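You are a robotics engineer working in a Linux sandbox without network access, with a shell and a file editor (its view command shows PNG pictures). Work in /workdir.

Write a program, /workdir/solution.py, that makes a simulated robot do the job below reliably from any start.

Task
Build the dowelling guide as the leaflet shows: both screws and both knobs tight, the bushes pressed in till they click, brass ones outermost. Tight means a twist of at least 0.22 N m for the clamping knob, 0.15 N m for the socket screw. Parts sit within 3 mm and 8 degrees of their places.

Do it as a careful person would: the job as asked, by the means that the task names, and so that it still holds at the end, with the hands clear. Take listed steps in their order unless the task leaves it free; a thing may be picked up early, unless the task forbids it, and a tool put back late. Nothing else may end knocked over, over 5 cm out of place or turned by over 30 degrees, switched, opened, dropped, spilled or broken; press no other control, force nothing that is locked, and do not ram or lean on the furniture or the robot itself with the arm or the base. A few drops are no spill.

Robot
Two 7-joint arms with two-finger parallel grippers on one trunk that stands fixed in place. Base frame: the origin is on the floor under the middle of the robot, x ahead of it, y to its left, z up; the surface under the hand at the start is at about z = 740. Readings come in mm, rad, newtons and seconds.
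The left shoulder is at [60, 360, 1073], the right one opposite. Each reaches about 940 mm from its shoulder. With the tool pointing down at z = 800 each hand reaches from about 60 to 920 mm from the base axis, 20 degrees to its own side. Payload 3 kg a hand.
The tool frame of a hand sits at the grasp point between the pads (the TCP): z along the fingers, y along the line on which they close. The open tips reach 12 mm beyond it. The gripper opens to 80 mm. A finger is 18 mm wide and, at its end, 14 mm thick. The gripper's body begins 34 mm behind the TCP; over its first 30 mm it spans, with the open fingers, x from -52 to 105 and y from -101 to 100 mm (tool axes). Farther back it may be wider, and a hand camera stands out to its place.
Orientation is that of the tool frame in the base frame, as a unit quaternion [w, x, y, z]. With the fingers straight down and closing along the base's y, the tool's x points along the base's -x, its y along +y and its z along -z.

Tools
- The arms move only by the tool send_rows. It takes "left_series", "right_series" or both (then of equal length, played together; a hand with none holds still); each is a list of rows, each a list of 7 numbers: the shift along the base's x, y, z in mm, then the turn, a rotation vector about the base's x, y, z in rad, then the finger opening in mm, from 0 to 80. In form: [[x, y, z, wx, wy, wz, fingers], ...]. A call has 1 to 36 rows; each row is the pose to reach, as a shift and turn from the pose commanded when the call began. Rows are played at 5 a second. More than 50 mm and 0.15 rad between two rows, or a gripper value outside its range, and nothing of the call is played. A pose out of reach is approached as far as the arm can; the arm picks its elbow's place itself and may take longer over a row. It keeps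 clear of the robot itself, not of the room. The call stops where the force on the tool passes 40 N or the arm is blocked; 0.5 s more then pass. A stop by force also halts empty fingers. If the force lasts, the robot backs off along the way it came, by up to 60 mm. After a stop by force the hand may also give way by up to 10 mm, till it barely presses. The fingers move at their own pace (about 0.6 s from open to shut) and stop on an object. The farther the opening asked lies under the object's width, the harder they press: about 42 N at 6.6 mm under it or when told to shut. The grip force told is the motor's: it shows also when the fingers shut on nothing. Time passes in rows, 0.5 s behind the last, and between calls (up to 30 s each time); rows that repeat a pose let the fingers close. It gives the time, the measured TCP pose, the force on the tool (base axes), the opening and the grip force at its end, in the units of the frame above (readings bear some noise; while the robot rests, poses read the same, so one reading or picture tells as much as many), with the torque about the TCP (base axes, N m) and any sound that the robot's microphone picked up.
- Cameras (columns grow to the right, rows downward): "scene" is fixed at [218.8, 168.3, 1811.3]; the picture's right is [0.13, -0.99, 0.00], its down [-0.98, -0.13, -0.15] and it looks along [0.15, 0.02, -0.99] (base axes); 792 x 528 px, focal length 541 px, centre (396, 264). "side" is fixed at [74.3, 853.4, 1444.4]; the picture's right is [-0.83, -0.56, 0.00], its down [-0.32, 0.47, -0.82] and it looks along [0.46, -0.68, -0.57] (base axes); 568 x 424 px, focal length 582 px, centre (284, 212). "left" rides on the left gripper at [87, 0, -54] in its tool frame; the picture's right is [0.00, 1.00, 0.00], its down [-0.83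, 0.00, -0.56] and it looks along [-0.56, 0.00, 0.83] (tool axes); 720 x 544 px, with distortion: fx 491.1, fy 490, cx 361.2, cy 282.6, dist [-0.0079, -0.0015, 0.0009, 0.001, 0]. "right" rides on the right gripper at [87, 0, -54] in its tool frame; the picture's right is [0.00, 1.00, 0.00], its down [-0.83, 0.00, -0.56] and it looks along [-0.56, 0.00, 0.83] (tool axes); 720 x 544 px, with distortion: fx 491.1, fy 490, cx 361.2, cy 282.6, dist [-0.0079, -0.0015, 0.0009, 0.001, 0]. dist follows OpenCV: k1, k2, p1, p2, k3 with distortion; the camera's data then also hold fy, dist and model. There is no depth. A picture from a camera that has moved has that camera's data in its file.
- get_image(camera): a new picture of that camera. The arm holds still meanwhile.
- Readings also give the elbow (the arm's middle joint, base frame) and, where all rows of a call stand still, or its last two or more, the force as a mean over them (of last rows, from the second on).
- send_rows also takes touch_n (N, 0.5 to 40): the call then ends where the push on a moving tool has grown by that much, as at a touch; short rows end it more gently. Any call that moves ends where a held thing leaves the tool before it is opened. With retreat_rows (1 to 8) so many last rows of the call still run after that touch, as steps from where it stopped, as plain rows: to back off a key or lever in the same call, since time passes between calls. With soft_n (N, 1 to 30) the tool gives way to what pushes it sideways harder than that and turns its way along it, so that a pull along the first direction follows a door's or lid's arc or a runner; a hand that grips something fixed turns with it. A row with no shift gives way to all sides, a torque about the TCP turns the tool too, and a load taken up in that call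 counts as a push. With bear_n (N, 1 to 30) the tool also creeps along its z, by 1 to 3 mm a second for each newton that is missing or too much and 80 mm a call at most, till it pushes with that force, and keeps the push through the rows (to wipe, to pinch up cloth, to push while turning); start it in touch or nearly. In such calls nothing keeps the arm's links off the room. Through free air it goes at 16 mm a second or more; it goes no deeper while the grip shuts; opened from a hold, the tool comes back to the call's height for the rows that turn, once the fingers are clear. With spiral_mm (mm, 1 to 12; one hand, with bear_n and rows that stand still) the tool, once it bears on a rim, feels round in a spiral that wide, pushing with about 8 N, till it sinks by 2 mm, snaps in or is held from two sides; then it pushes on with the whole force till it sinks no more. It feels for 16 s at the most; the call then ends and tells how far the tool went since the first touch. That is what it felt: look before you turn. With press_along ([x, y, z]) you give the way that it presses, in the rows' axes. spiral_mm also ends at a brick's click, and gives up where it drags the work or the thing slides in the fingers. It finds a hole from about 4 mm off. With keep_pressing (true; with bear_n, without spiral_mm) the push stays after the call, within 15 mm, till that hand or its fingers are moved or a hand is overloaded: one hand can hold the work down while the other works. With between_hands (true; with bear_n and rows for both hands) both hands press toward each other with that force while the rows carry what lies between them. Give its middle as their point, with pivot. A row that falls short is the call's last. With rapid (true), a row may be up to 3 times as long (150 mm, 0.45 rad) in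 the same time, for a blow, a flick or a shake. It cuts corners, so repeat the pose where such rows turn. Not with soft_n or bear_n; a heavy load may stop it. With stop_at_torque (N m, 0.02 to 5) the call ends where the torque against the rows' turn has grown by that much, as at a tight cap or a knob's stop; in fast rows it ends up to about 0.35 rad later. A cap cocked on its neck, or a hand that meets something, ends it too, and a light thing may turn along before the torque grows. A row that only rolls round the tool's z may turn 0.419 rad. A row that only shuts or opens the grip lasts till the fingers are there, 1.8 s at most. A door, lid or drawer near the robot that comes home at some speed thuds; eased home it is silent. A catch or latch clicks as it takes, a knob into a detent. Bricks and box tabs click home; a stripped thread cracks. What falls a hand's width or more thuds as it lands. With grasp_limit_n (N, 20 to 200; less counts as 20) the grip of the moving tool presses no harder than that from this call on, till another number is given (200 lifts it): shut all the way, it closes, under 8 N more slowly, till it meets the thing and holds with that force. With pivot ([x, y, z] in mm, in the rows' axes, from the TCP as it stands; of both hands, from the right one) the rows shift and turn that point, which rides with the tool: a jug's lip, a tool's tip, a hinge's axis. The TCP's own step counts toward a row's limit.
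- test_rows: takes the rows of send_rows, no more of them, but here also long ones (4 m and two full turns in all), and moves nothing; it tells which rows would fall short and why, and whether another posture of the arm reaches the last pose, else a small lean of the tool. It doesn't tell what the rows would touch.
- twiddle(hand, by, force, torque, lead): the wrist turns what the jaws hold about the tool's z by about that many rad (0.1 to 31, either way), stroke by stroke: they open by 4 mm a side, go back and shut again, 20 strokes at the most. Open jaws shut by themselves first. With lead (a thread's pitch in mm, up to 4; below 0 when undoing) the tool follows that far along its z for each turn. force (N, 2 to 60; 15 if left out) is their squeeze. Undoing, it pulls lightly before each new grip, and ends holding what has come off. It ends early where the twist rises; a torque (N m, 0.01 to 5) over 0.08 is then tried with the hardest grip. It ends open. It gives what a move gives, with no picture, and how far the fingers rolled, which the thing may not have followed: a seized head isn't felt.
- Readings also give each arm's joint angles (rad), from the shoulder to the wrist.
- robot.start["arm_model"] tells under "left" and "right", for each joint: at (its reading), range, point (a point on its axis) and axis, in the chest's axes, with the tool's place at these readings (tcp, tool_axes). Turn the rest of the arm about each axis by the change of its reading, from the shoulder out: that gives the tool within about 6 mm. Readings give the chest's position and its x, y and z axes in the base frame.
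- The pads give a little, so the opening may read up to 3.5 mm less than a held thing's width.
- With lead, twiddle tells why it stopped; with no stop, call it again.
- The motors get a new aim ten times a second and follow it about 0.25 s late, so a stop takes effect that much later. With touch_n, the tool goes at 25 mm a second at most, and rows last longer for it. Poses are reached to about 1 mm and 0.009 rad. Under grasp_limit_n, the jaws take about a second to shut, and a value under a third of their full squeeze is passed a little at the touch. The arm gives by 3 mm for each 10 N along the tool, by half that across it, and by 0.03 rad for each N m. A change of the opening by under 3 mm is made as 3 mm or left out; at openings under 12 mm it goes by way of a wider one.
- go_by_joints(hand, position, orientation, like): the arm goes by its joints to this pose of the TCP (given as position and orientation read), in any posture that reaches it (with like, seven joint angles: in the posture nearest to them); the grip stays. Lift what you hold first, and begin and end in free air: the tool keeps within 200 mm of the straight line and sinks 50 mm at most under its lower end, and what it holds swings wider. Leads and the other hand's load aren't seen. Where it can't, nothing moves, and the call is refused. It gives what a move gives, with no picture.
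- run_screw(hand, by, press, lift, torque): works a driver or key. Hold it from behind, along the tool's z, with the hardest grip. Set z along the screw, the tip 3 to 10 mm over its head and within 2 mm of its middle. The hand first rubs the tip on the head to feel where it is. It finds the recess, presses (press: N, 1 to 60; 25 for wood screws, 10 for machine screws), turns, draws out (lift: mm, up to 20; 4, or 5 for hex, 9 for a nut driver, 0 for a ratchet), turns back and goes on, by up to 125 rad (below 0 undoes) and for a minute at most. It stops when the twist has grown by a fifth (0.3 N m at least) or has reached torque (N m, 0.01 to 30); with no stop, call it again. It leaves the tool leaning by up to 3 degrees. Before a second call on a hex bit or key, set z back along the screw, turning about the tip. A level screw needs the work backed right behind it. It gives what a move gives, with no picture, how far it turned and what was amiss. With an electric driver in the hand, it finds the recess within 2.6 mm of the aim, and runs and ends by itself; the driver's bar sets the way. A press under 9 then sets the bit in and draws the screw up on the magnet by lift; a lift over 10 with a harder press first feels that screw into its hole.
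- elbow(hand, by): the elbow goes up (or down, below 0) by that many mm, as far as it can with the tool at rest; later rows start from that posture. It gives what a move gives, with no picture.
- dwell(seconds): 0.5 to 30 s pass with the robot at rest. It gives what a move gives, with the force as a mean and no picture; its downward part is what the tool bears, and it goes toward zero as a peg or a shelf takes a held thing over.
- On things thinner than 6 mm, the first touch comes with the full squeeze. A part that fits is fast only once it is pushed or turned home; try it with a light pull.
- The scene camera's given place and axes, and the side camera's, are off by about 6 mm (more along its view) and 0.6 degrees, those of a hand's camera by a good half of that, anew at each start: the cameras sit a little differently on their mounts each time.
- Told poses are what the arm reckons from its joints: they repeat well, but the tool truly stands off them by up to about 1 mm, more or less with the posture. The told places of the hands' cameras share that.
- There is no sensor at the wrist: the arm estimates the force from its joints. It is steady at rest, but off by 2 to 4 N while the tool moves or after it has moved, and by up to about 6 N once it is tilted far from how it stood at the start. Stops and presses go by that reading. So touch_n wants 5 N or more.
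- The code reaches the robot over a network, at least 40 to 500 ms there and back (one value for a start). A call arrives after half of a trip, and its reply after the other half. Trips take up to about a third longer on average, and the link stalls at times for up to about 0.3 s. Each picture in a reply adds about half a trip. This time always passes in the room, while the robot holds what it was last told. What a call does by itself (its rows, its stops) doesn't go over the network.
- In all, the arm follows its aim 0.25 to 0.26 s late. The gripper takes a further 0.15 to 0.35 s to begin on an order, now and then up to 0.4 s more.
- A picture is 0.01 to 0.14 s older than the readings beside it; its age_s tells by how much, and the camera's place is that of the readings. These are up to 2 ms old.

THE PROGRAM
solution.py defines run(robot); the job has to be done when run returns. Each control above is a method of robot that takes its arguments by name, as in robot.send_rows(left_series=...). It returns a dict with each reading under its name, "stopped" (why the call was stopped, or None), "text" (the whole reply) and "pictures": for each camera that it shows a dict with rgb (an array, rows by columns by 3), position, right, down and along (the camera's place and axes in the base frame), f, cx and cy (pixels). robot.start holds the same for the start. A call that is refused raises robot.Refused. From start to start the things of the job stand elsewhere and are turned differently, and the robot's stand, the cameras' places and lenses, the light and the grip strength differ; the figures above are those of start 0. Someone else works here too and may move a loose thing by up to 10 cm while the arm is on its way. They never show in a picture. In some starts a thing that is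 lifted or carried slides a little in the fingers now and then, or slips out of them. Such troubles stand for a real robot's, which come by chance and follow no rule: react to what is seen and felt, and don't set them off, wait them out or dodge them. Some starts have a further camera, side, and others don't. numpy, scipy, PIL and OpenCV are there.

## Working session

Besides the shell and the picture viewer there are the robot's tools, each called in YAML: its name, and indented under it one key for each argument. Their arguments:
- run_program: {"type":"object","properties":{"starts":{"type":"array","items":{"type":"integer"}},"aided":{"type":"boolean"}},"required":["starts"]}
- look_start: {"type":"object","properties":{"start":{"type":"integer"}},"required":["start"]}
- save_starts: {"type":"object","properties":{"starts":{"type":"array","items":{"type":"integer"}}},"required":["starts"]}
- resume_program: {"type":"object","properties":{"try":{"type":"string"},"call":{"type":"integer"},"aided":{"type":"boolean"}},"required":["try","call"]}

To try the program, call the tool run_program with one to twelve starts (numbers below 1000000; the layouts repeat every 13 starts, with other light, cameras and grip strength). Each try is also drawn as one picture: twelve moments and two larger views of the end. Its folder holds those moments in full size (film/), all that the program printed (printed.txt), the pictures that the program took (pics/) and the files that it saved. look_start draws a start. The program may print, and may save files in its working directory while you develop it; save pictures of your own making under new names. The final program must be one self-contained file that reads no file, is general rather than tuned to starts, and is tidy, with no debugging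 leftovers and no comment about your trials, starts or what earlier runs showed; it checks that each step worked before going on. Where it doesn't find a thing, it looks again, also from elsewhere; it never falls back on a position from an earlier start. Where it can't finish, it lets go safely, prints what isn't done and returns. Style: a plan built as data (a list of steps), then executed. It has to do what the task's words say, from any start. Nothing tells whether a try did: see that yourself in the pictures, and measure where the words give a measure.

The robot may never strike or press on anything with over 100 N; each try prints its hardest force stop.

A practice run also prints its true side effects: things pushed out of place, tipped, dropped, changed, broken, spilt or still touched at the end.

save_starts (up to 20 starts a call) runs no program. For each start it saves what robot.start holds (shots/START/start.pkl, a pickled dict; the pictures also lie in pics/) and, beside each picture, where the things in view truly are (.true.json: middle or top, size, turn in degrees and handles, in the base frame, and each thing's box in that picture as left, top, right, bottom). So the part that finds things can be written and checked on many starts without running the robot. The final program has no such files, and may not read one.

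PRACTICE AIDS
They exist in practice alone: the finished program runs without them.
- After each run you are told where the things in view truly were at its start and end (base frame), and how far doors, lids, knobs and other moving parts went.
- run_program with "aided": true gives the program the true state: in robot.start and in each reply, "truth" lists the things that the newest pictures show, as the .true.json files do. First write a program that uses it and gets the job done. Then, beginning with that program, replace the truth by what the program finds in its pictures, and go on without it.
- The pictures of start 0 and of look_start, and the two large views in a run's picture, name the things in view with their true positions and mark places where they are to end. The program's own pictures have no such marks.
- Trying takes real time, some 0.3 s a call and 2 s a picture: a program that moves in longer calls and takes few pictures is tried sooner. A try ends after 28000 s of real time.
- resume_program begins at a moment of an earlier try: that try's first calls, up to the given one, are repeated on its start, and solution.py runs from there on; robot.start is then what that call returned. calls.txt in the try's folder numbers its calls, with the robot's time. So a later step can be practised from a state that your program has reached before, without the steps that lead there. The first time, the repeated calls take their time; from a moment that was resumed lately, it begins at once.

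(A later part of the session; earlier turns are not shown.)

View /workdir/scratch/o.png

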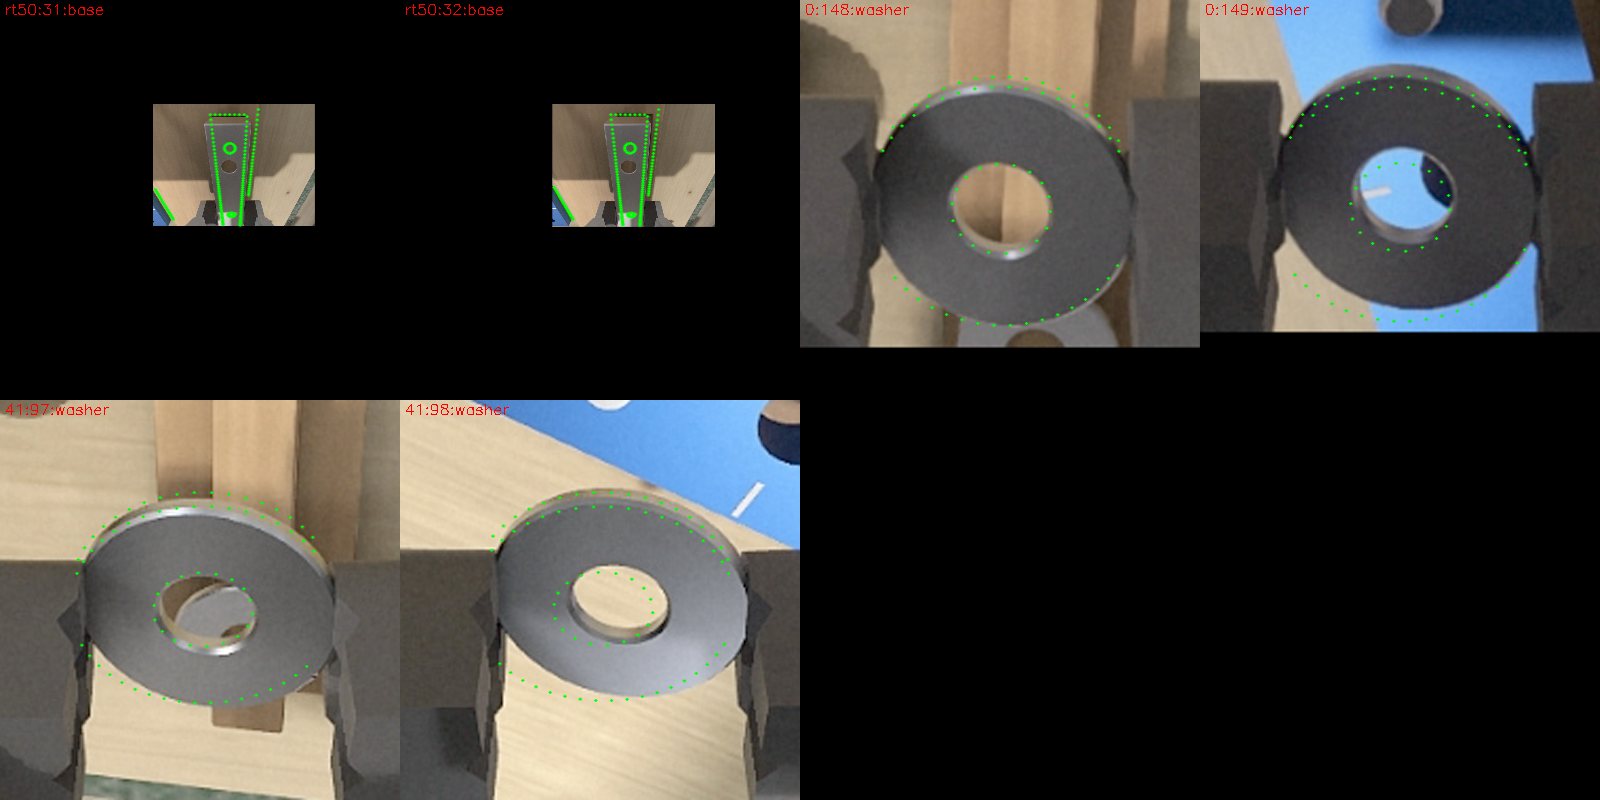

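```bash
cd /workdir; wc src/*.py; cat src/k_steps.py
```

```text
    95    281   2437 src/a_geom.py
   125    892   7140 src/b_view.py
   124    886   7185 src/c_shape.py
    70    458   3879 src/d_fit.py
   135    822   6245 src/e_kinds.py
   166    867   7763 src/f_world.py
   180   1261  10105 src/g_find.py
   186   1069   8483 src/h_hand.py
   229   1709  12287 src/i_grasp.py
   462   2845  25331 src/j_cell.py
   269   1475  11709 src/k_steps.py
  2041  12565 102564 total


# ---------------------------------------------------------------- the steps of the job

PITCH, STROKE = 1.25, 240               # mm a turn of the threads; degrees a stroke of the wrist
SCREW_TORQUE, KNOB_TORQUE = 0.45, 0.42  # N m, with a margin over the 0.15 and 0.22 asked


def misfit(thing, seat, world):
    """How far a thing is from sitting in the seat, as a share of what is allowed. The key has a loose fit."""
    goal = nearest_turn([pose.shifted(-seat.drop * Z) for pose in seat.goals(world)], thing.pose)
    off = thing.middle - goal(thing.shape.middle)
    turned = abs(wrap(thing.pose.yaw - goal.yaw)) if seat.kind in (BAR, PLATE, SPACER) else 0
    tipped = np.radians(angle(thing.pose.axis, goal.axis)) * thing.shape.radius
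    return max(max(np.hypot(*off[:2]), tipped) / (10 if seat.kind is KEY else 1.8), abs(off[2]) / seat.play, turned / 5)


def occupant(cell, seat):
    """The thing that is nearest to the seat."""
    place = seat.pose(cell.world)(seat.kind.shape.middle)
    return min(cell.world.all(seat.kind), key=lambda thing: np.linalg.norm(thing.middle - place), default=None)


def filled(cell, seat):
    thing = occupant(cell, seat)
    return thing is not None and misfit(thing, seat, cell.world) < 1


def confirm(cell, hand, thing, seat):
    """See that a thing just let go sits in the seat."""
    world, view = cell.world, hand.look()
    cell.refit_seat(seat, view)
    thing.pose = nearest_turn([pose.shifted(-seat.drop * Z) for pose in seat.goals(world)], thing.pose)
    if not (cell.refit(thing, [view]) and misfit(thing, seat, world) < 0.75):
        if not (cell.inspect(thing) and misfit(thing, seat, world) < 1):
            raise Trouble(f"the {seat.kind.name} does not sit in its place")


def count_as_seated(cell, seat):
    thing = occupant(cell, seat)
    if thing.pose.tilt > 90:
        thing.pose = thing.pose @ Pose(2 * thing.shape.middle, turn(Y, 180))
    thing.pose = Pose((*thing.middle[:2], seat.pose(cell.world).p[2]), turn(Z, thing.pose.yaw))
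    thing.seated = True


def put(cell, seat):
    """Fetch a part and set it in its seat."""
    if not filled(cell, seat):
        hand = cell.fetch(seat)
        thing = hand.load
        cell.let_go(hand, cell.lower(hand, seat))
        confirm(cell, hand, thing, seat)


def mount(cell, seat):
    put(cell, seat)
    count_as_seated(cell, seat)


def put_key_back(cell):
    put(cell, cell.key_seat)


def thread_left(cell, hand, seat):
    """See how far a screw or knob still has to go down its thread."""
    thing, view, finds = occupant(cell, seat), hand.look(), []
    if cell.refit_seat(seat, view):
        bottom, others = seat.pose(cell.world).p - seat.thread * Z, cell.world.beside(thing)
        for rise in np.linspace(0, seat.thread, 4):
            pose = fit(thing.shape, Pose(bottom + rise * Z, thing.pose.R), [view], (0.1, 0.1, 3, 0.01, 0.01, 10),
                       (8, 5, 3, 2), others)
            finds.append((merit(thing.kind, pose, [view], others), pose))
    worth, pose = likeliest(finds)
    if worth < 0.8 * LIKELY:
        raise Trouble(f"the {seat.kind.name} is not to be seen in its place")
    thing.pose = pose
    return pose.p[2] - bottom[2]


def roll(hand, place, start, end, sink=0.0, **options):
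    """Roll the upright hand from one yaw to another. Tells why it ended early, if it did."""
    count = int(np.ceil(abs(end - start) / 22))
    shares = np.minimum(np.arange(1, count + 2) / count, 1)
    return hand.play([Pose(place - sink * t * Z, upright(start + t * (end - start))) for t in shares], **options)


def grip_head(hand, width, squeeze=200):
    hand.fingers(0, squeeze)
    if abs(hand.width - width) > 4:
        hand.fingers(width + 12)
        raise Trouble("the fingers missed what they were to turn")


def spin_down(cell, seat, level, squeeze, press, overrun):
    """Spin a screw or knob down with the TCP `level` mm above its foot, in the last turn `press` mm less, till it
    stops or has had `overrun` mm more thread than it needs. Tells the hand, which stays open round it."""
    thing, width = occupant(cell, seat), seat.kind.grips[0].width
    start = thing.pose.p + level * Z
    strokes = {hand: [Pose(start, upright(hand.mid_yaw(start) + off)) for off in (118, 0, 118 - STROKE)] for hand in cell.hands}
    hand = min(strokes, key=lambda hand: sum(map(hand.effort, strokes[hand])))
    first = hand.mid_yaw(start) + 118
    cell.travel(hand, Pose(start + 40 * Z, upright(first)), width + 12, strokes[hand])
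    left = thread_left(cell, hand, seat)
    first += wrap(thing.pose.yaw - first, seat.kind.period or 1)
    lowest = seat.pose(cell.world).p + (level - seat.thread) * Z
    hand.go((Pose(lowest + (left + 28) * Z, upright(first)), 8))
    if hand.feel(Pose(lowest + left * Z, upright(first))):
        raise Trouble(f"the fingers met something on their way to the {seat.kind.name}")
    for _ in range(20):
        place, lead = lowest + (max(left, 0) - press * (left < PITCH)) * Z, PITCH * STROKE / 360
        grip_head(hand, width, squeeze)
        stop = roll(hand, place, first, first - STROKE, np.clip(left, 0, lead), stop_at_torque=0.2)
        last = hand.yaw(hand.pose)
        left -= PITCH * (first - last) / 360
        thing.pose = Pose(lowest + (max(left, 0) - level) * Z, turn(Z, last))
        hand.fingers(width + 12)
        if left < -overrun or stop and left < 1:
            return hand
        first += wrap(last - first, seat.kind.period or 1)
        roll(hand, lowest + max(left, 0) * Z, last, first)
    raise Trouble(f"the {seat.kind.name} does not go down its thread")


def run_screw_in(cell, seat):
    """Run a screw in with a light grip, which slips once the head is down."""
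    for _ in range(3):
        hand = spin_down(cell, seat, 37.5, 20, 0, 0.3)
        cell.let_go(hand, hand.opening)
        if thread_left(cell, hand, seat) < 0.7:
            return
    raise Trouble("the screw does not go in")


def tighten_screw(cell, seat):
    """Turn a screw tight with the hex key."""
    socket = Seat(KEY, BAR, (*seat.place[:2], 32 - seat.thread), 0, lean=3)
    for _ in range(5):
        hand = cell.fetch(socket)
        cell.aim_at(hand, socket, 6)
        reply = hand.call("run_screw", hand=hand.name, by=12, press=10, lift=5, torque=SCREW_TORQUE)
        hand.go((hand.pose.shifted(25 * Z), 6))
        if thread_left(cell, hand, seat) < 1.5 and "twist has grown" in reply["text"]:
            return
    raise Trouble("the screw does not go tight")


def turn_tight(hand):
    """Turn what the hand holds in small steps, pressing the base to the board. Tells whether it went tight."""
    twists = [0.0]
    hand.play([hand.pose.shifted(-3.5 * Z)] * 2)
    while not (tight := min(twists[-2:]) > KNOB_TORQUE - 0.08 and np.mean(twists[-2:]) > KNOB_TORQUE):
        if len(twists) > (10 if twists[-1] < KNOB_TORQUE / 2 else 16):
            break
        hand.play([hand.pose.turned(turn(Z, -4))] * 3)
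        twists.append(hand.twist)
    hand.play([hand.pose.turned(turn(Z, 1)).shifted(3 * Z)] * 2)
    return tight


def tighten_knob(cell, seat):
    """Spin a knob down its stud and turn it tight."""
    for _ in range(6):
        hand, knob = spin_down(cell, seat, 25.5, 200, 2.5, 1.2), occupant(cell, seat)
        last = hand.yaw(hand.pose)
        if last < hand.mid_yaw(knob.middle) - 60:
            roll(hand, hand.pose.p, last, last + 120)
        grip_head(hand, KNOB.grips[0].width)
        tight = turn_tight(hand)
        knob.pose = Pose(knob.pose.p, turn(Z, hand.yaw(hand.pose)))
        cell.let_go(hand, 50)
        if thread_left(cell, hand, seat) < 1.5 and tight:
            return
    raise Trouble("the knob does not go tight")


def press_in(cell, seat):
    """Set a bush in its hole and, unless it has clicked by then, press it with the finger tips, ever harder."""
    heard = cell.clicks
    put(cell, seat)
    if cell.clicks == heard:
        bush, top = occupant(cell, seat), seat.pose(cell.world)((0, 0, 20 + TIP))
        spots = [Pose(top, upright(yaw)) for yaw in range(0, 360, 15)]
        move = cheapest(putting(cell.relief(bush), hand, spots, Pose(), 0, 1) for hand in cell.hands)
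        if not (hand := move.hand):
            raise Trouble(f"there is no room to press the {seat.kind.name} in")
        cell.travel(hand, move.tool.shifted(12 * Z), 0, [move.tool])
        for step in (2, 4, 6):
            if cell.clicks == heard:
                hand.feel(move.tool.shifted(-3 * Z))
                hand.play(hand.between(hand.pose, hand.pose.shifted(-24 * Z), step))
                hand.go((move.tool.shifted(8 * Z), 5))
        cell.let_go(hand, 40)
        confirm(cell, hand, bush, replace(seat, play=1.2))
    count_as_seated(cell, seat)
    if cell.clicks == heard:
        print(f"The {seat.kind.name} sits flush, but no click was heard.")


def look_round(cell):
    """Find the things, and note how the key stands."""
    cell.survey(STAND, KEY)
    key = cell.world.the(STAND).pose.inv() @ cell.world.the(KEY).pose
    cell.key_seat = Seat(KEY, STAND, (0, 65 * np.sign(key.p[1]), 2), 20, lean=3, yaw=key.yaw)


def free_hands(cell):
    for hand in cell.hands:
        if hand.load and hand.load.kind is KEY:
            put_key_back(cell)
        elif hand.load:
            cell.set_aside(hand)


# ---------------------------------------------------------------- the plan

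SCREW_SEATS = [Seat(SCREW, BAR, (0, y, 0), 18, thread=6) for y in (46, -46)]
KNOB_SEATS = [Seat(KNOB, BASE, (-20, y, 67.5), 4.5, play=2.5, thread=7.5) for y in (86, -86)]

PLAN = [
    ("find the base and the parts", look_round),
    ("lay the stop bar in the recess", mount, Seat(BAR, BASE, (28, 0, 23), 3, play=1.6)),
    *[step for seat in SCREW_SEATS
      for step in (("set a socket screw in the bar", mount, seat), ("run a socket screw in", run_screw_in, seat))],
    *[("tighten a socket screw", tighten_screw, seat) for seat in SCREW_SEATS],
    ("put the hex key back in its stand", put_key_back),
    *[("put a spacer on its stud", mount, Seat(SPACER, BASE, (-20, y, 26), 46)) for y in (86, -86)],
    ("put the guide plate on the studs", mount, Seat(PLATE, BASE, (-20, 0, 48), 14)),
    *[("put a washer on its stud", mount, Seat(WASHER, BASE, (-20, y, 58), 8, drop=6)) for y in (86, -86)],
    *[step for seat in KNOB_SEATS
      for step in (("set a knob on its stud", mount, seat), ("tighten a knob", tighten_knob, seat))],
    *[(f"press a {kind.name} in", press_in, Seat(kind, PLATE, (0, y, 0), 10, play=4))
      for kind, y in ((BRASS, 54), (STEEL, 18), (STEEL, -18), (BRASS, -54))],
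    ("take the hands away", Cell.park),
]


def attempt(cell, title, action, *arguments):
    """Carry out one step; after a trouble, with free hands and a fresh look again. Tells whether it is done."""
    cell.shunned, troubles, upset = [], 0, False
    for hand in cell.hands:
        hand.barred = []
    for _ in range(25):
        try:
            if upset:
                free_hands(cell)
                cell.survey()
                upset = False
            action(cell, *arguments)
            return True
        except OutOfReach:
            continue
        except Trouble as trouble:
            print(f"{title}: {trouble}")
            troubles, upset = troubles + 1, True
            if troubles == 8:
                break
    return False


def run(robot):
    cell = Cell(robot)
    for done, step in enumerate(PLAN):
        if not attempt(cell, *step):
            attempt(cell, "put down what the hands hold", free_hands)
            attempt(cell, *PLAN[-1])
            print("Not done: " + "; ".join(title for title, *_ in PLAN[done:]))
            return
    print("The dowelling guide is built.")
```

```bash
cd /workdir; cat src/j_cell.py
```

```text
# ---------------------------------------------------------------- the robot at its work place

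CRUISE = TABLE + 112    # the fingers, and what they carry, travel above this level
ACROSS_GRAIN = turn(Z, 40) @ X  # stereo needs its baseline slanted to the grain of the wood


@dataclass(frozen=True)
class Seat:
    """Where a part goes, in the frame of its anchor. It is guided over the last `entry` mm of its way down, and
    in once it is within `play` of the place. The hand may lean by `lean` degrees, and lets go `drop` mm early.
    From the place it may be screwed down by `thread` mm."""
    kind: Kind
    anchor: Kind
    place: tuple
    entry: float
    play: float = 3.0
    lean: float = 23.0
    drop: float = 0.0
    thread: float = 0.0
    yaw: float = None

    def pose(self, world):
        return world.the(self.anchor).pose @ Pose(self.place, turn(Z, self.yaw or 0))

    def goals(self, world, rise=0.0):
        pose = self.pose(world).shifted((self.drop + rise) * Z)
        return [pose @ likeness for likeness in self.kind.likenesses()] if self.yaw is None else [pose]


def nearest_turn(poses, pose):
    return max(poses, key=lambda other: np.trace(other.R @ pose.R.T))


class Cell:
    """Looks, moves, takes things and puts them down."""

    def __init__(self, robot):
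        readings = dict(robot.start)
        self.hands = [Hand(robot, readings, name) for name in ("left", "right")]
        self.world, self.centre, self.surveys = World(), None, 0
        self.shunned = []   # closing directions of the grips that failed in this step

    @property
    def clicks(self):
        return sum(hand.clicks for hand in self.hands)

    def other(self, hand):
        return self.hands[hand is self.hands[0]]

    def relief(self, *without):
        return self.world.relief(*without, *(hand.load for hand in self.hands))

    # ------------------------------------------------------------ moving

    def together(self, *goals):
        """Move both hands at once, high above the table."""
        paths = [hand.between(hand.pose, goal, 45) for hand, goal in zip(self.hands, goals)]
        count = max(map(len, paths)) + 1
        for first in range(0, count, 36):
            rows = {hand.name + "_series": hand.rows((path + path[-1:] * count)[first:min(count, first + 36)])
                    for hand, path in zip(self.hands, paths)}
            if self.hands[0].call("send_rows", **rows)["stopped"]:
                raise Trouble("a hand met something on its way")

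    def route(self, hand, goal, opening=0):
        """Legs that lead up, across at a level that clears everything, and down to the goal."""
        relief, start = self.relief(), hand.pose
        points = np.vstack([BODY_SKIN, finger_skin(0, round(max(hand.width, opening)))[::3]])
        if hand.load:
            points = np.vstack([points, hand.grasp(hand.load.shape.sample)])
        for level in np.arange(CRUISE, CRUISE + 300, 8):
            up, across = (Pose((*pose.p[:2], max(pose.p[2], level)), pose.R) for pose in (start, goal))
            swept = np.array([pose(points) for pose in [up] + hand.between(up, across, 20)])
            if swept[..., 2].min() >= CRUISE and relief.gap(swept, 12).min() > 10:
                return [(up, 25), (across, 42), (goal, 12)]
        raise Trouble(f"the {hand.name} hand has no free way")

    def rest(self, hand, afresh=False):
        """Send a hand home, and have its arm unwind there if need be."""
        if not near(hand.pose, hand.home, 30, 20):
            legs = self.route(hand, hand.home)
            hand.go(*legs[:3 if hand.reaches(legs) else 1])
        if afresh or hand.wound_up or not near(hand.pose, hand.home, 30, 20):
            hand.unwind()

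    def park(self):
        for hand in sorted(self.hands, key=lambda hand: -hand.pose.p[2]):
            self.rest(hand)

    def travel(self, hand, goal, opening=None, then=(), alone=True):
        """Go to the goal, if the arm can get there and on through the poses `then`."""
        if alone:
            self.rest(self.other(hand))
        for afresh in (False, True):
            if afresh:
                self.rest(hand, afresh)
            up, *legs = self.route(hand, goal, opening or 0)
            if hand.reaches([up, *legs, *((pose, 25) for pose in then)]):
                break
        else:
            hand.barred += [goal, *then]
            raise OutOfReach(f"the {hand.name} hand cannot get to its place")
        if opening is None:
            return hand.go(up, *legs)
        if up[0].p[2] > hand.pose.p[2] + 1:
            hand.go(up)
        hand.opening = opening
        hand.go(*legs)

    # ------------------------------------------------------------ looking

    def find_plate(self, views):
        """The rough pose of the blue plate, from views that all show it."""
        points = np.pad(Relief.ground_plan(2), ((0, 0), (0, 0), (0, 1)), constant_values=TABLE + 22)
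        share = np.mean([view.sees(points) * BLUE.match(view.tints(points)) for view in views], axis=0) ** 2
        for clarity, cell, yaw in peaks(share, 1, 40, 208, 1):
            if clarity > 0.15:
                return Pose(points[cell] - 10 * Z, turn(Z, yaw))
        return None

    def calibrate(self):
        """Work out, from views of the blue plate, how each camera sits and how the two arms' readings differ."""
        for hand in self.hands:
            hand.opening = 20.0
        for x, y in ((0, 0), (0, 130), (0, -130), (90, 0), (-60, 0)):
            self.together(*(Pose((390 + x, y + 200 * hand.side, 1100), turn(Z, -35 * hand.side) @ turn(Y, 5) @ DOWN)
                            for hand in self.hands))
            firsts = [hand.look() for hand in self.hands]
            if rough := self.find_plate(firsts):
                break
        else:
            raise Trouble("the blue plate is not to be seen")
        plates, slack = [], (20, 20, 0.1, 0.01, 0.01, 5)
        for hand, first in zip(self.hands, firsts):
            views = []
            for ahead, aside, distance, yaw, lean in ((0, 0, 230, 50, 5), (20, 0, 250, 0, 30), (-20, 130, 320, -20, 22),
                                                      (40, 0, 240, -90, 0), (40, 0, 250, -140, 25)):
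                pose = viewpoint(rough.p + (ahead, aside * hand.side, 10), distance, yaw * hand.side, lean)
                self.together(*(pose if one is hand else one.home for one in self.hands))
                views.append(hand.look())
            plate = self.find_plate(views) or rough
            plate = fit(PLATE.shape, plate, views, slack, (28, 20, 14, 10, 6, 4, 3, 2), calibrate=True)
            first.remount(views[0].mount)
            plate = fit(PLATE.shape, plate, views + [first], slack, (8, 6, 4, 3, 2, 2, 2), calibrate=True)
            if min(agreement(PLATE.shape, plate, [view]) for view in views) < 0.5:
                raise Trouble(f"the {hand.name} camera's views of the plate do not agree")
            border = plate(lattice((-45, -35, 35), np.arange(-100, 101, 10), [0]).reshape(-1, 3))
            hand.mount = first.mount
            hand.white = hand.white + np.median(np.vstack([view.tints(border[view.sees(border)]) for view in views]), axis=0)[:2]
            plates.append(plate.p)
        for hand, place in zip(self.hands, plates):
            hand.bias = hand.bias + np.mean(plates, axis=0) - place
        self.centre = np.mean(plates, axis=0) + 58 * X

    def photograph(self):
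        """Pairs of views that cover the work place and the leaflets. Each time they are from elsewhere."""
        self.park()
        slant, shift = ((0, 0), (30, 25), (-30, -25), (-12, 40))[self.surveys % 4]
        self.surveys += 1
        pairs = []
        for hand in self.hands[::-1]:
            hand.opening = 20.0
            for target, *aim in (((10 + 110 * hand.side + shift, 0, 0), 350, slant, 18 - 4 * hand.side),
                                 ((300, 150, 100), 400, 0, -18), ((120 + shift, 190, 0), 350, slant, 14),
                                 ((-100 + shift, 190, 0), 350, slant, 22)):
                pose = viewpoint(self.centre + np.multiply(target, (1, hand.side, 1)), *aim)
                across = unit(np.cross((pose @ CAMERA).axis, ACROSS_GRAIN))
                pairs.append([])
                for step in (-25, 25):
                    self.together(*(pose.shifted(step * across) if one is hand else one.home for one in self.hands))
                    pairs[-1].append(hand.look())
        return pairs

    def survey(self, *needed):
        """See where everything is: from above, then from close by where in doubt. Again if needed kinds are missing."""
        world = self.world
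        if self.centre is None:
            self.calibrate()
        for _ in range(3):
            survey = Survey(world, self.centre, self.photograph())
            doubts = survey.run()
            for kind in world.missing():
                for thing in [thing for thing in doubts if thing.kind is kind and world.vacant(kind, thing.pose)][:3]:
                    if kind in world.missing() and self.inspect(thing, SURE) and world.vacant(kind, thing.pose):
                        world.add(kind, thing.pose)
            survey.mark_clutter()
            self.centre = next((board.pose.p + 12 * Z for board in world.all(BOARD)), self.centre)
            missing = [kind.name for kind in world.missing() if kind in (BOARD, BASE, *needed)]
            if not missing:
                return
        raise Trouble("not to be found: " + ", ".join(missing))

    def refit(self, thing, views):
        """Correct a thing's pose from new views. Tells whether they show it."""
        kind, others = self.world.looks(thing.kind), self.world.beside(thing)
        flat = min(thing.pose.tilt, 180 - thing.pose.tilt) < 0.5 or thing.seated
        slack, best = (3, 3, 0.01, 0.01, 0.01, 5) if flat else (1.5, 1.5, 0.2, 1, 1, 3), (0, None)
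        for doubt, reaches in ((0, (10, 6, 4, 3, 2)), (0.12, (30, 22, 15, 10, 6, 4, 3, 2))):
            if best[0] < SURE:
                pose = fit(kind.shape, thing.pose, views, slack, reaches, others)
                best = likeliest([best, (merit(kind, pose, views, others) - doubt, pose)])
        if best[0] > LIKELY:
            self.world.update(thing, best[1])
        return best[0] > LIKELY

    def refit_seat(self, seat, view):
        """Correct the pose of what the seat is in. Tells whether the view shows it."""
        kinds = dict.fromkeys((STAND if seat.anchor is STAND else BASE, seat.anchor))
        return any([self.refit(self.world.the(kind), [view]) for kind in kinds])

    def refit_load(self, hand, *views):
        """Correct where the load sits in the fingers, if enough of it shows."""
        thing, others, best = hand.load, [hand.as_obstacle()] * (len(views) > 1), (0, None)
        if sum(len(outline(thing.shape, thing.pose, view, others)[0]) for view in views) < 24:
            return
        for slide in (0, 4, -3, 8):
            if best[0] < SURE:
                pose = fit(thing.shape, thing.pose.shifted(-slide * Z), views, (0.25, 0.2, 1, 0.3, 2, 0.3),
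                           (14, 10, 6, 4, 3, 3) if slide else (10, 6, 4, 3, 3), others, hand.pose.R)
                best = likeliest([best, (merit(thing.kind, pose, views, others) - 0.15 * bool(slide), pose)])
        if best[0] < 0.6 * LIKELY:
            raise Trouble(f"the {thing.kind.name} does not sit in the fingers as it should")
        thing.pose, hand.grasp = best[1], hand.pose.inv() @ best[1]

    def viewpoints(self, hand, place):
        """Poses from which a hand can see a place from different sides."""
        relief, found = self.relief(), []
        for off in (100, 0, -100):
            poses = (viewpoint(place, distance, hand.mid_yaw(place) + off + more, lean)
                     for distance in (190, 230, 280, 340) for lean in (4, 20, -12) for more in (0, 25, -25))
            found += islice((pose for pose in poses if hand.effort(pose) < 9 and has_room(relief, pose.R, pose.p, 0, 80, 10)), 1)
        return found

    def inspect(self, thing, least=LIKELY):
        """Work out a thing's pose anew from close views. Tells whether it is still about where it was."""
        world, views = self.world, []
        kind, place, others = world.looks(thing.kind), thing.pose(thing.kind.landmark), world.beside(thing)
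        plans = [(hand, self.viewpoints(hand, place)) for hand in self.hands]
        hand, poses = min(plans, key=lambda plan: sum(plan[0].effort(pose) - 20 for pose in plan[1]))
        for pose in poses:
            self.travel(hand, pose, None if hand.load else 30)
            views.append(hand.look())
        if not views:
            return False
        ground = world.relief(thing, *(other for other in others if other.kind.grips and not other.seated))
        best = settle(kind, thing.pose, views, ground, others)
        for tilts in (kind.tilts, kind.all_tilts):
            if best[0] < SURE + 0.1:
                best = likeliest([best, search(kind, place, thing.pose.yaw, tilts, views, ground, others)])
        if best[0] > least:
            world.update(thing, best[1])
        return best[0] > least

    # ------------------------------------------------------------ taking

    def plan_pick(self, thing, seat):
        """The best grip on a thing: one that puts it in place, or lets the other hand take over, or sets it aside."""
        relief, goals, kind = self.relief(thing), seat.goals(self.world, -1.2), thing.kind
        takes = cache(lambda hand: straight_takes(relief, self.other(hand), kind, goals))
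        if not kind.period and 1 < thing.pose.tilt < 179:
            across = unit(np.cross(Z, thing.pose.axis))
            thing.pose = Pose(thing.pose.p, np.column_stack([across, np.cross(thing.pose.axis, across), thing.pose.axis]))

        def off_axis(R):
            return min(angle(R[:, 2], -Z), angle(R[:, 2], Z) if kind.flips else 180)

        routes = ((0, lambda R: off_axis(R) <= seat.lean, lambda hand, held, width: putting(relief, hand, goals, held, width, seat.lean).cost),
                  (30, lambda R: angle(R[:, 2], -Z) > 72 or kind.flips, lambda hand, held, width: passing(hand, held, width, takes(hand)).cost),
                  (70, lambda R: True, lambda hand, held, width: 0.1 * off_axis(held.R)))
        best = Move(200)
        for toll, wanted, onward in routes:
            if toll < best.cost:
                move = picking(relief, self.hands, thing, wanted, onward, self.shunned, best.cost - toll)
                best = replace(move, cost=move.cost + toll) if move.tool else best
        return best

    def plan_drag(self, thing):
        """The best way to slide a thing to where it can be taken. Small loose parts in the way go along."""
        small = [other for other in self.world.beside(thing) if other.kind.tumbles and not other.seated]
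        fixed, relief, options = self.relief(thing, *small), self.relief(thing), []
        for cost, hand, tool, shift in drags(fixed, relief, self.hands, thing):
            moved = Thing(thing.kind, thing.pose.shifted(shift))
            bumps = relief.gap(moved.pose(moved.shape.sample), 1) < fixed.gap(moved.pose(moved.shape.sample), 1) - 2
            grip = picking(fixed if bumps else relief, self.hands, moved, lambda R: True, lambda *_: 0, (), 60)
            options.append((cost + 15 * bumps + grip.cost - 0.3 * np.linalg.norm(shift) * (not grip.tool), hand, tool, shift))
        if not options:
            raise Trouble(f"the {thing.kind.name} lies where the fingers cannot get at it")
        return min(options, key=lambda option: option[0])[1:]

    def drag(self, thing):
        hand, tool, shift = self.plan_drag(thing)
        self.travel(hand, backed(tool, 25), 0, [tool, tool.shifted(shift)])
        hand.go((tool.shifted(8 * Z), 6))
        hand.feel(tool.shifted(-4 * Z), 6, 3)
        pressed = hand.pose.shifted(-2.5 * Z)
        hand.play([pressed] * 2 + hand.between(pressed, pressed.shifted(shift), 4) + [pressed.shifted(shift)], touch_n=25)
        hand.go((hand.pose.shifted(8 * Z), 4), (backed(hand.pose, 30).shifted(8 * Z), 10))
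        self.survey(thing.kind)

    def close_on(self, hand, thing, move):
        """Shut the fingers, which stand about at the move's pose, and check what they find."""
        hand.fingers(0)
        if not move.width - 4.5 < hand.width < move.width + 1.5:
            found = hand.width
            hand.fingers(move.opening)
            raise Trouble(f"the fingers shut to {found:.1f} mm on the {thing.kind.name}")
        off = hand.pose.inv()(move.tool.p) * (1, 0, 1)
        hand.load, hand.grasp, hand.load_width = thing, Pose(off) @ move.held.inv(), hand.width

    def pick(self, seat):
        """Take one of the loose things that go to the seat. Tells the hand that holds it."""
        if not self.world.loose(seat.kind):
            self.survey(seat.kind)
        place, inspected = seat.pose(self.world).p, []
        for _ in range(9):
            things = sorted(self.world.loose(seat.kind), key=lambda thing: np.linalg.norm(thing.middle - place))
            thing, move = next(((thing, move) for thing in things if (move := self.plan_pick(thing, seat)).tool), (things[0], Move()))
            if thing not in inspected and (thing.pose.tilt > 0.5 or not move.tool or self.shunned):
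                inspected.append(thing)
                if not self.inspect(thing):
                    raise Trouble(f"the {seat.kind.name} is no longer where it was")
                continue
            if not move.tool:
                self.drag(thing)
                inspected.clear()
                continue
            hand, was = move.hand, thing.pose
            self.travel(hand, backed(move.tool, 42), move.opening, [move.tool, move.tool.shifted(60 * Z)])
            if not self.refit(thing, [hand.look()]):
                raise Trouble(f"the {seat.kind.name} is no longer where it was")
            move.tool = thing.pose @ was.inv() @ move.tool
            if np.linalg.norm(thing.middle - was(thing.shape.middle)) < 3:
                break
        else:
            raise Trouble(f"the {seat.kind.name} does not keep still")
        self.shunned.append(move.tool.R[:, 1])
        hand.go((backed(move.tool, 30), 8))
        bite = thing.pose(thing.shape.sample)[:, 2].max() - move.tool(TIP * Z)[2]
        if hand.feel(move.tool.shifted(-np.clip(4 - bite, 0, 3) * Z)):
            if not near(hand.pose, move.tool, 3):
                raise Trouble(f"the fingers met something on their way to the {seat.kind.name}")
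            hand.play([hand.pose.shifted(0.4 * Z)])
        self.close_on(hand, thing, move)
        hand.go((hand.pose.shifted(24 * Z), 6), (hand.pose.shifted(50 * Z), 13))
        self.refit_load(hand, hand.look())
        self.shunned.pop()
        return hand

    def hand_over(self, giver, take):
        """Pass the giver's load to the other hand."""
        thing, taker = giver.load, take.hand
        given = take.tool @ take.held.inv() @ giver.grasp.inv()
        self.travel(giver, given, then=[backed(given, 150)])
        view = giver.look()
        self.travel(taker, backed(take.tool, 150), take.opening, [take.tool], alone=False)
        try:
            taker.go((backed(take.tool, 70), 25), (backed(take.tool, 50), 10))
            self.refit_load(giver, view, taker.look())
            take.tool = thing.pose @ take.held
            taker.go((backed(take.tool, 28), 8))
            if taker.feel(take.tool) and not near(taker.pose, take.tool, 2.5):
                raise Trouble(f"the hands met in passing the {thing.kind.name}")
            self.close_on(taker, thing, take)
        except Trouble:
            taker.go((backed(taker.pose, 150), 15))
            raise
        giver.load = None
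        giver.fingers(giver.width + 13)
        giver.go((backed(giver.pose, 30), 10), (backed(giver.pose, 150), 30))
        self.rest(giver)
        self.refit_load(taker, taker.look())

    def plan_put(self, hand, seat):
        return putting(self.relief(), hand, seat.goals(self.world, 1), hand.grasp.inv(), round(hand.load_width + 1), seat.lean + 7)

    def fetch(self, seat):
        """Get a part into a hand such that it can be put at the seat. Tells that hand."""
        for _ in range(6):
            hand = next((hand for hand in self.hands if hand.load), None) or self.pick(seat)
            if self.plan_put(hand, seat).tool:
                return hand
            takes = straight_takes(self.relief(), self.other(hand), seat.kind, seat.goals(self.world, -1.2))
            take = passing(hand, hand.grasp.inv(), round(hand.load_width + 1), takes)
            if take.tool:
                self.hand_over(hand, take)
            else:
                self.set_aside(hand, seat)
        raise Trouble(f"no grip on the {seat.kind.name} will put it in place")

    # ------------------------------------------------------------ putting

    def let_go(self, hand, opening):
        hand.load = None
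        hand.fingers(opening)
        hand.go((hand.pose.shifted(15 * Z), 8), (hand.pose.shifted(45 * Z), 15))

    def lay_downs(self, hand):
        """Moves that lay the load down in a way that it will stay, first where the board has the most room."""
        kind, relief, board = hand.load.kind, self.relief(), self.world.the(BOARD).pose
        level = board.p[2] + 12
        room = cv2.distanceTransform((np.abs(relief.at(Relief.ground_plan()) - level) < 1).astype(np.uint8), cv2.DIST_L2, 3)
        places = board(lattice(np.arange(-140, 101, 20), np.arange(-210, 211, 20), [12]).reshape(-1, 3))
        places = sorted(places, key=lambda p: 0.03 * np.linalg.norm(p - hand.load.middle) - min(room[Relief.cells(p)], 55))
        straight = Pose(R=DOWN @ hand.grasp.R)
        tilt = next((tilt for tilt in kind.tilts + (180,) * kind.flips if abs(tilt - straight.tilt) < 48), straight.tilt)
        rest = swing(straight.axis, turn(Z, heading(straight.axis)) @ turn(Y, tilt) @ Z) @ straight.R
        for k, place in enumerate(places[:150]):
            poses = [Pose(place - R @ kind.shape.middle, R) for R in (turn(Z, yaw) @ rest for yaw in range(k % 6 * 15, 360, 90))]
            poses = [pose.shifted((level + 3 - pose(kind.shape.sample)[:, 2].min()) * Z) for pose in poses]
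            poses = [pose for pose in poses if relief.gap(pose(kind.shape.sample), 10) > 2]
            if (move := putting(relief, hand, poses, hand.grasp.inv(), round(hand.load_width + 1), 48)).tool:
                yield move

    def set_aside(self, hand, seat=None):
        """Lay the load down, if possible where it can be taken again in a way that gets it to the seat."""
        moves = list(islice(self.lay_downs(hand), 12 if seat else 1))
        if not moves:
            raise Trouble(f"there is no room to lay the {hand.load.kind.name} down")
        laid = (Thing(hand.load.kind, move.tool.shifted(-3 * Z) @ hand.grasp) for move in moves)
        move = next((move for move, thing in zip(moves, laid) if seat and self.plan_pick(thing, seat).cost < 70), moves[0])
        self.travel(hand, move.tool.shifted(20 * Z), then=[move.tool])
        hand.feel(move.tool.shifted(-8 * Z))
        self.let_go(hand, move.opening)

    def aim_at(self, hand, seat, clearance):
        """Bring the load over the seat, by sight, to that height above its entry. Tells the move that seats it."""
        world, move = self.world, self.plan_put(hand, seat)
        if not move.tool:
            raise Trouble(f"the {seat.kind.name} has shifted in the fingers")
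        self.travel(hand, move.tool.shifted(max(CRUISE - seat.pose(world).p[2], seat.entry + 25) * Z), then=[move.tool])
        for look in range(4):
            view, before = hand.look(), move.tool
            self.refit_load(hand, view)
            if not self.refit_seat(seat, view) and look == 0:
                raise Trouble(f"the {seat.anchor.name} is no longer where it was")
            move.tool = nearest_turn(seat.goals(world), hand.load.pose) @ hand.grasp.inv()
            over = move.tool.shifted((seat.entry + clearance) * Z)
            hand.go(*[(Pose((*over.p[:2], hand.pose.p[2]), over.R), 10)] * (look == 0), (over, 10))
            if look and near(move.tool, before, 1.5):
                break
        return move

    def lower(self, hand, seat):
        """Let the load down into the seat, feeling round where it catches. Tells the opening that frees it."""
        for _ in range(3):
            move = self.aim_at(hand, seat, 5)
            level, caught = move.tool.p[2], np.inf
            hand.feel(move.tool.shifted(-(0 if seat.drop else 2) * Z))
            for spiral in (False, True, False, True, False):
                if hand.pose.p[2] <= level + seat.play or spiral and hand.pose.p[2] > caught - 1:
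                    break
                if spiral:
                    caught = hand.pose.p[2]
                    hand.play([hand.pose] * 3, bear_n=10, spiral_mm=3, press_along=[0, 0, -1])
                else:
                    hand.feel(Pose((*hand.pose.p[:2], level - 1), hand.pose.R), force=10)
            if hand.pose.p[2] <= level + seat.play:
                return move.opening
            hand.go((Pose((*hand.pose.p[:2], level + seat.entry + 12), hand.pose.R), 5))
        raise Trouble(f"the {seat.kind.name} does not go in")
```

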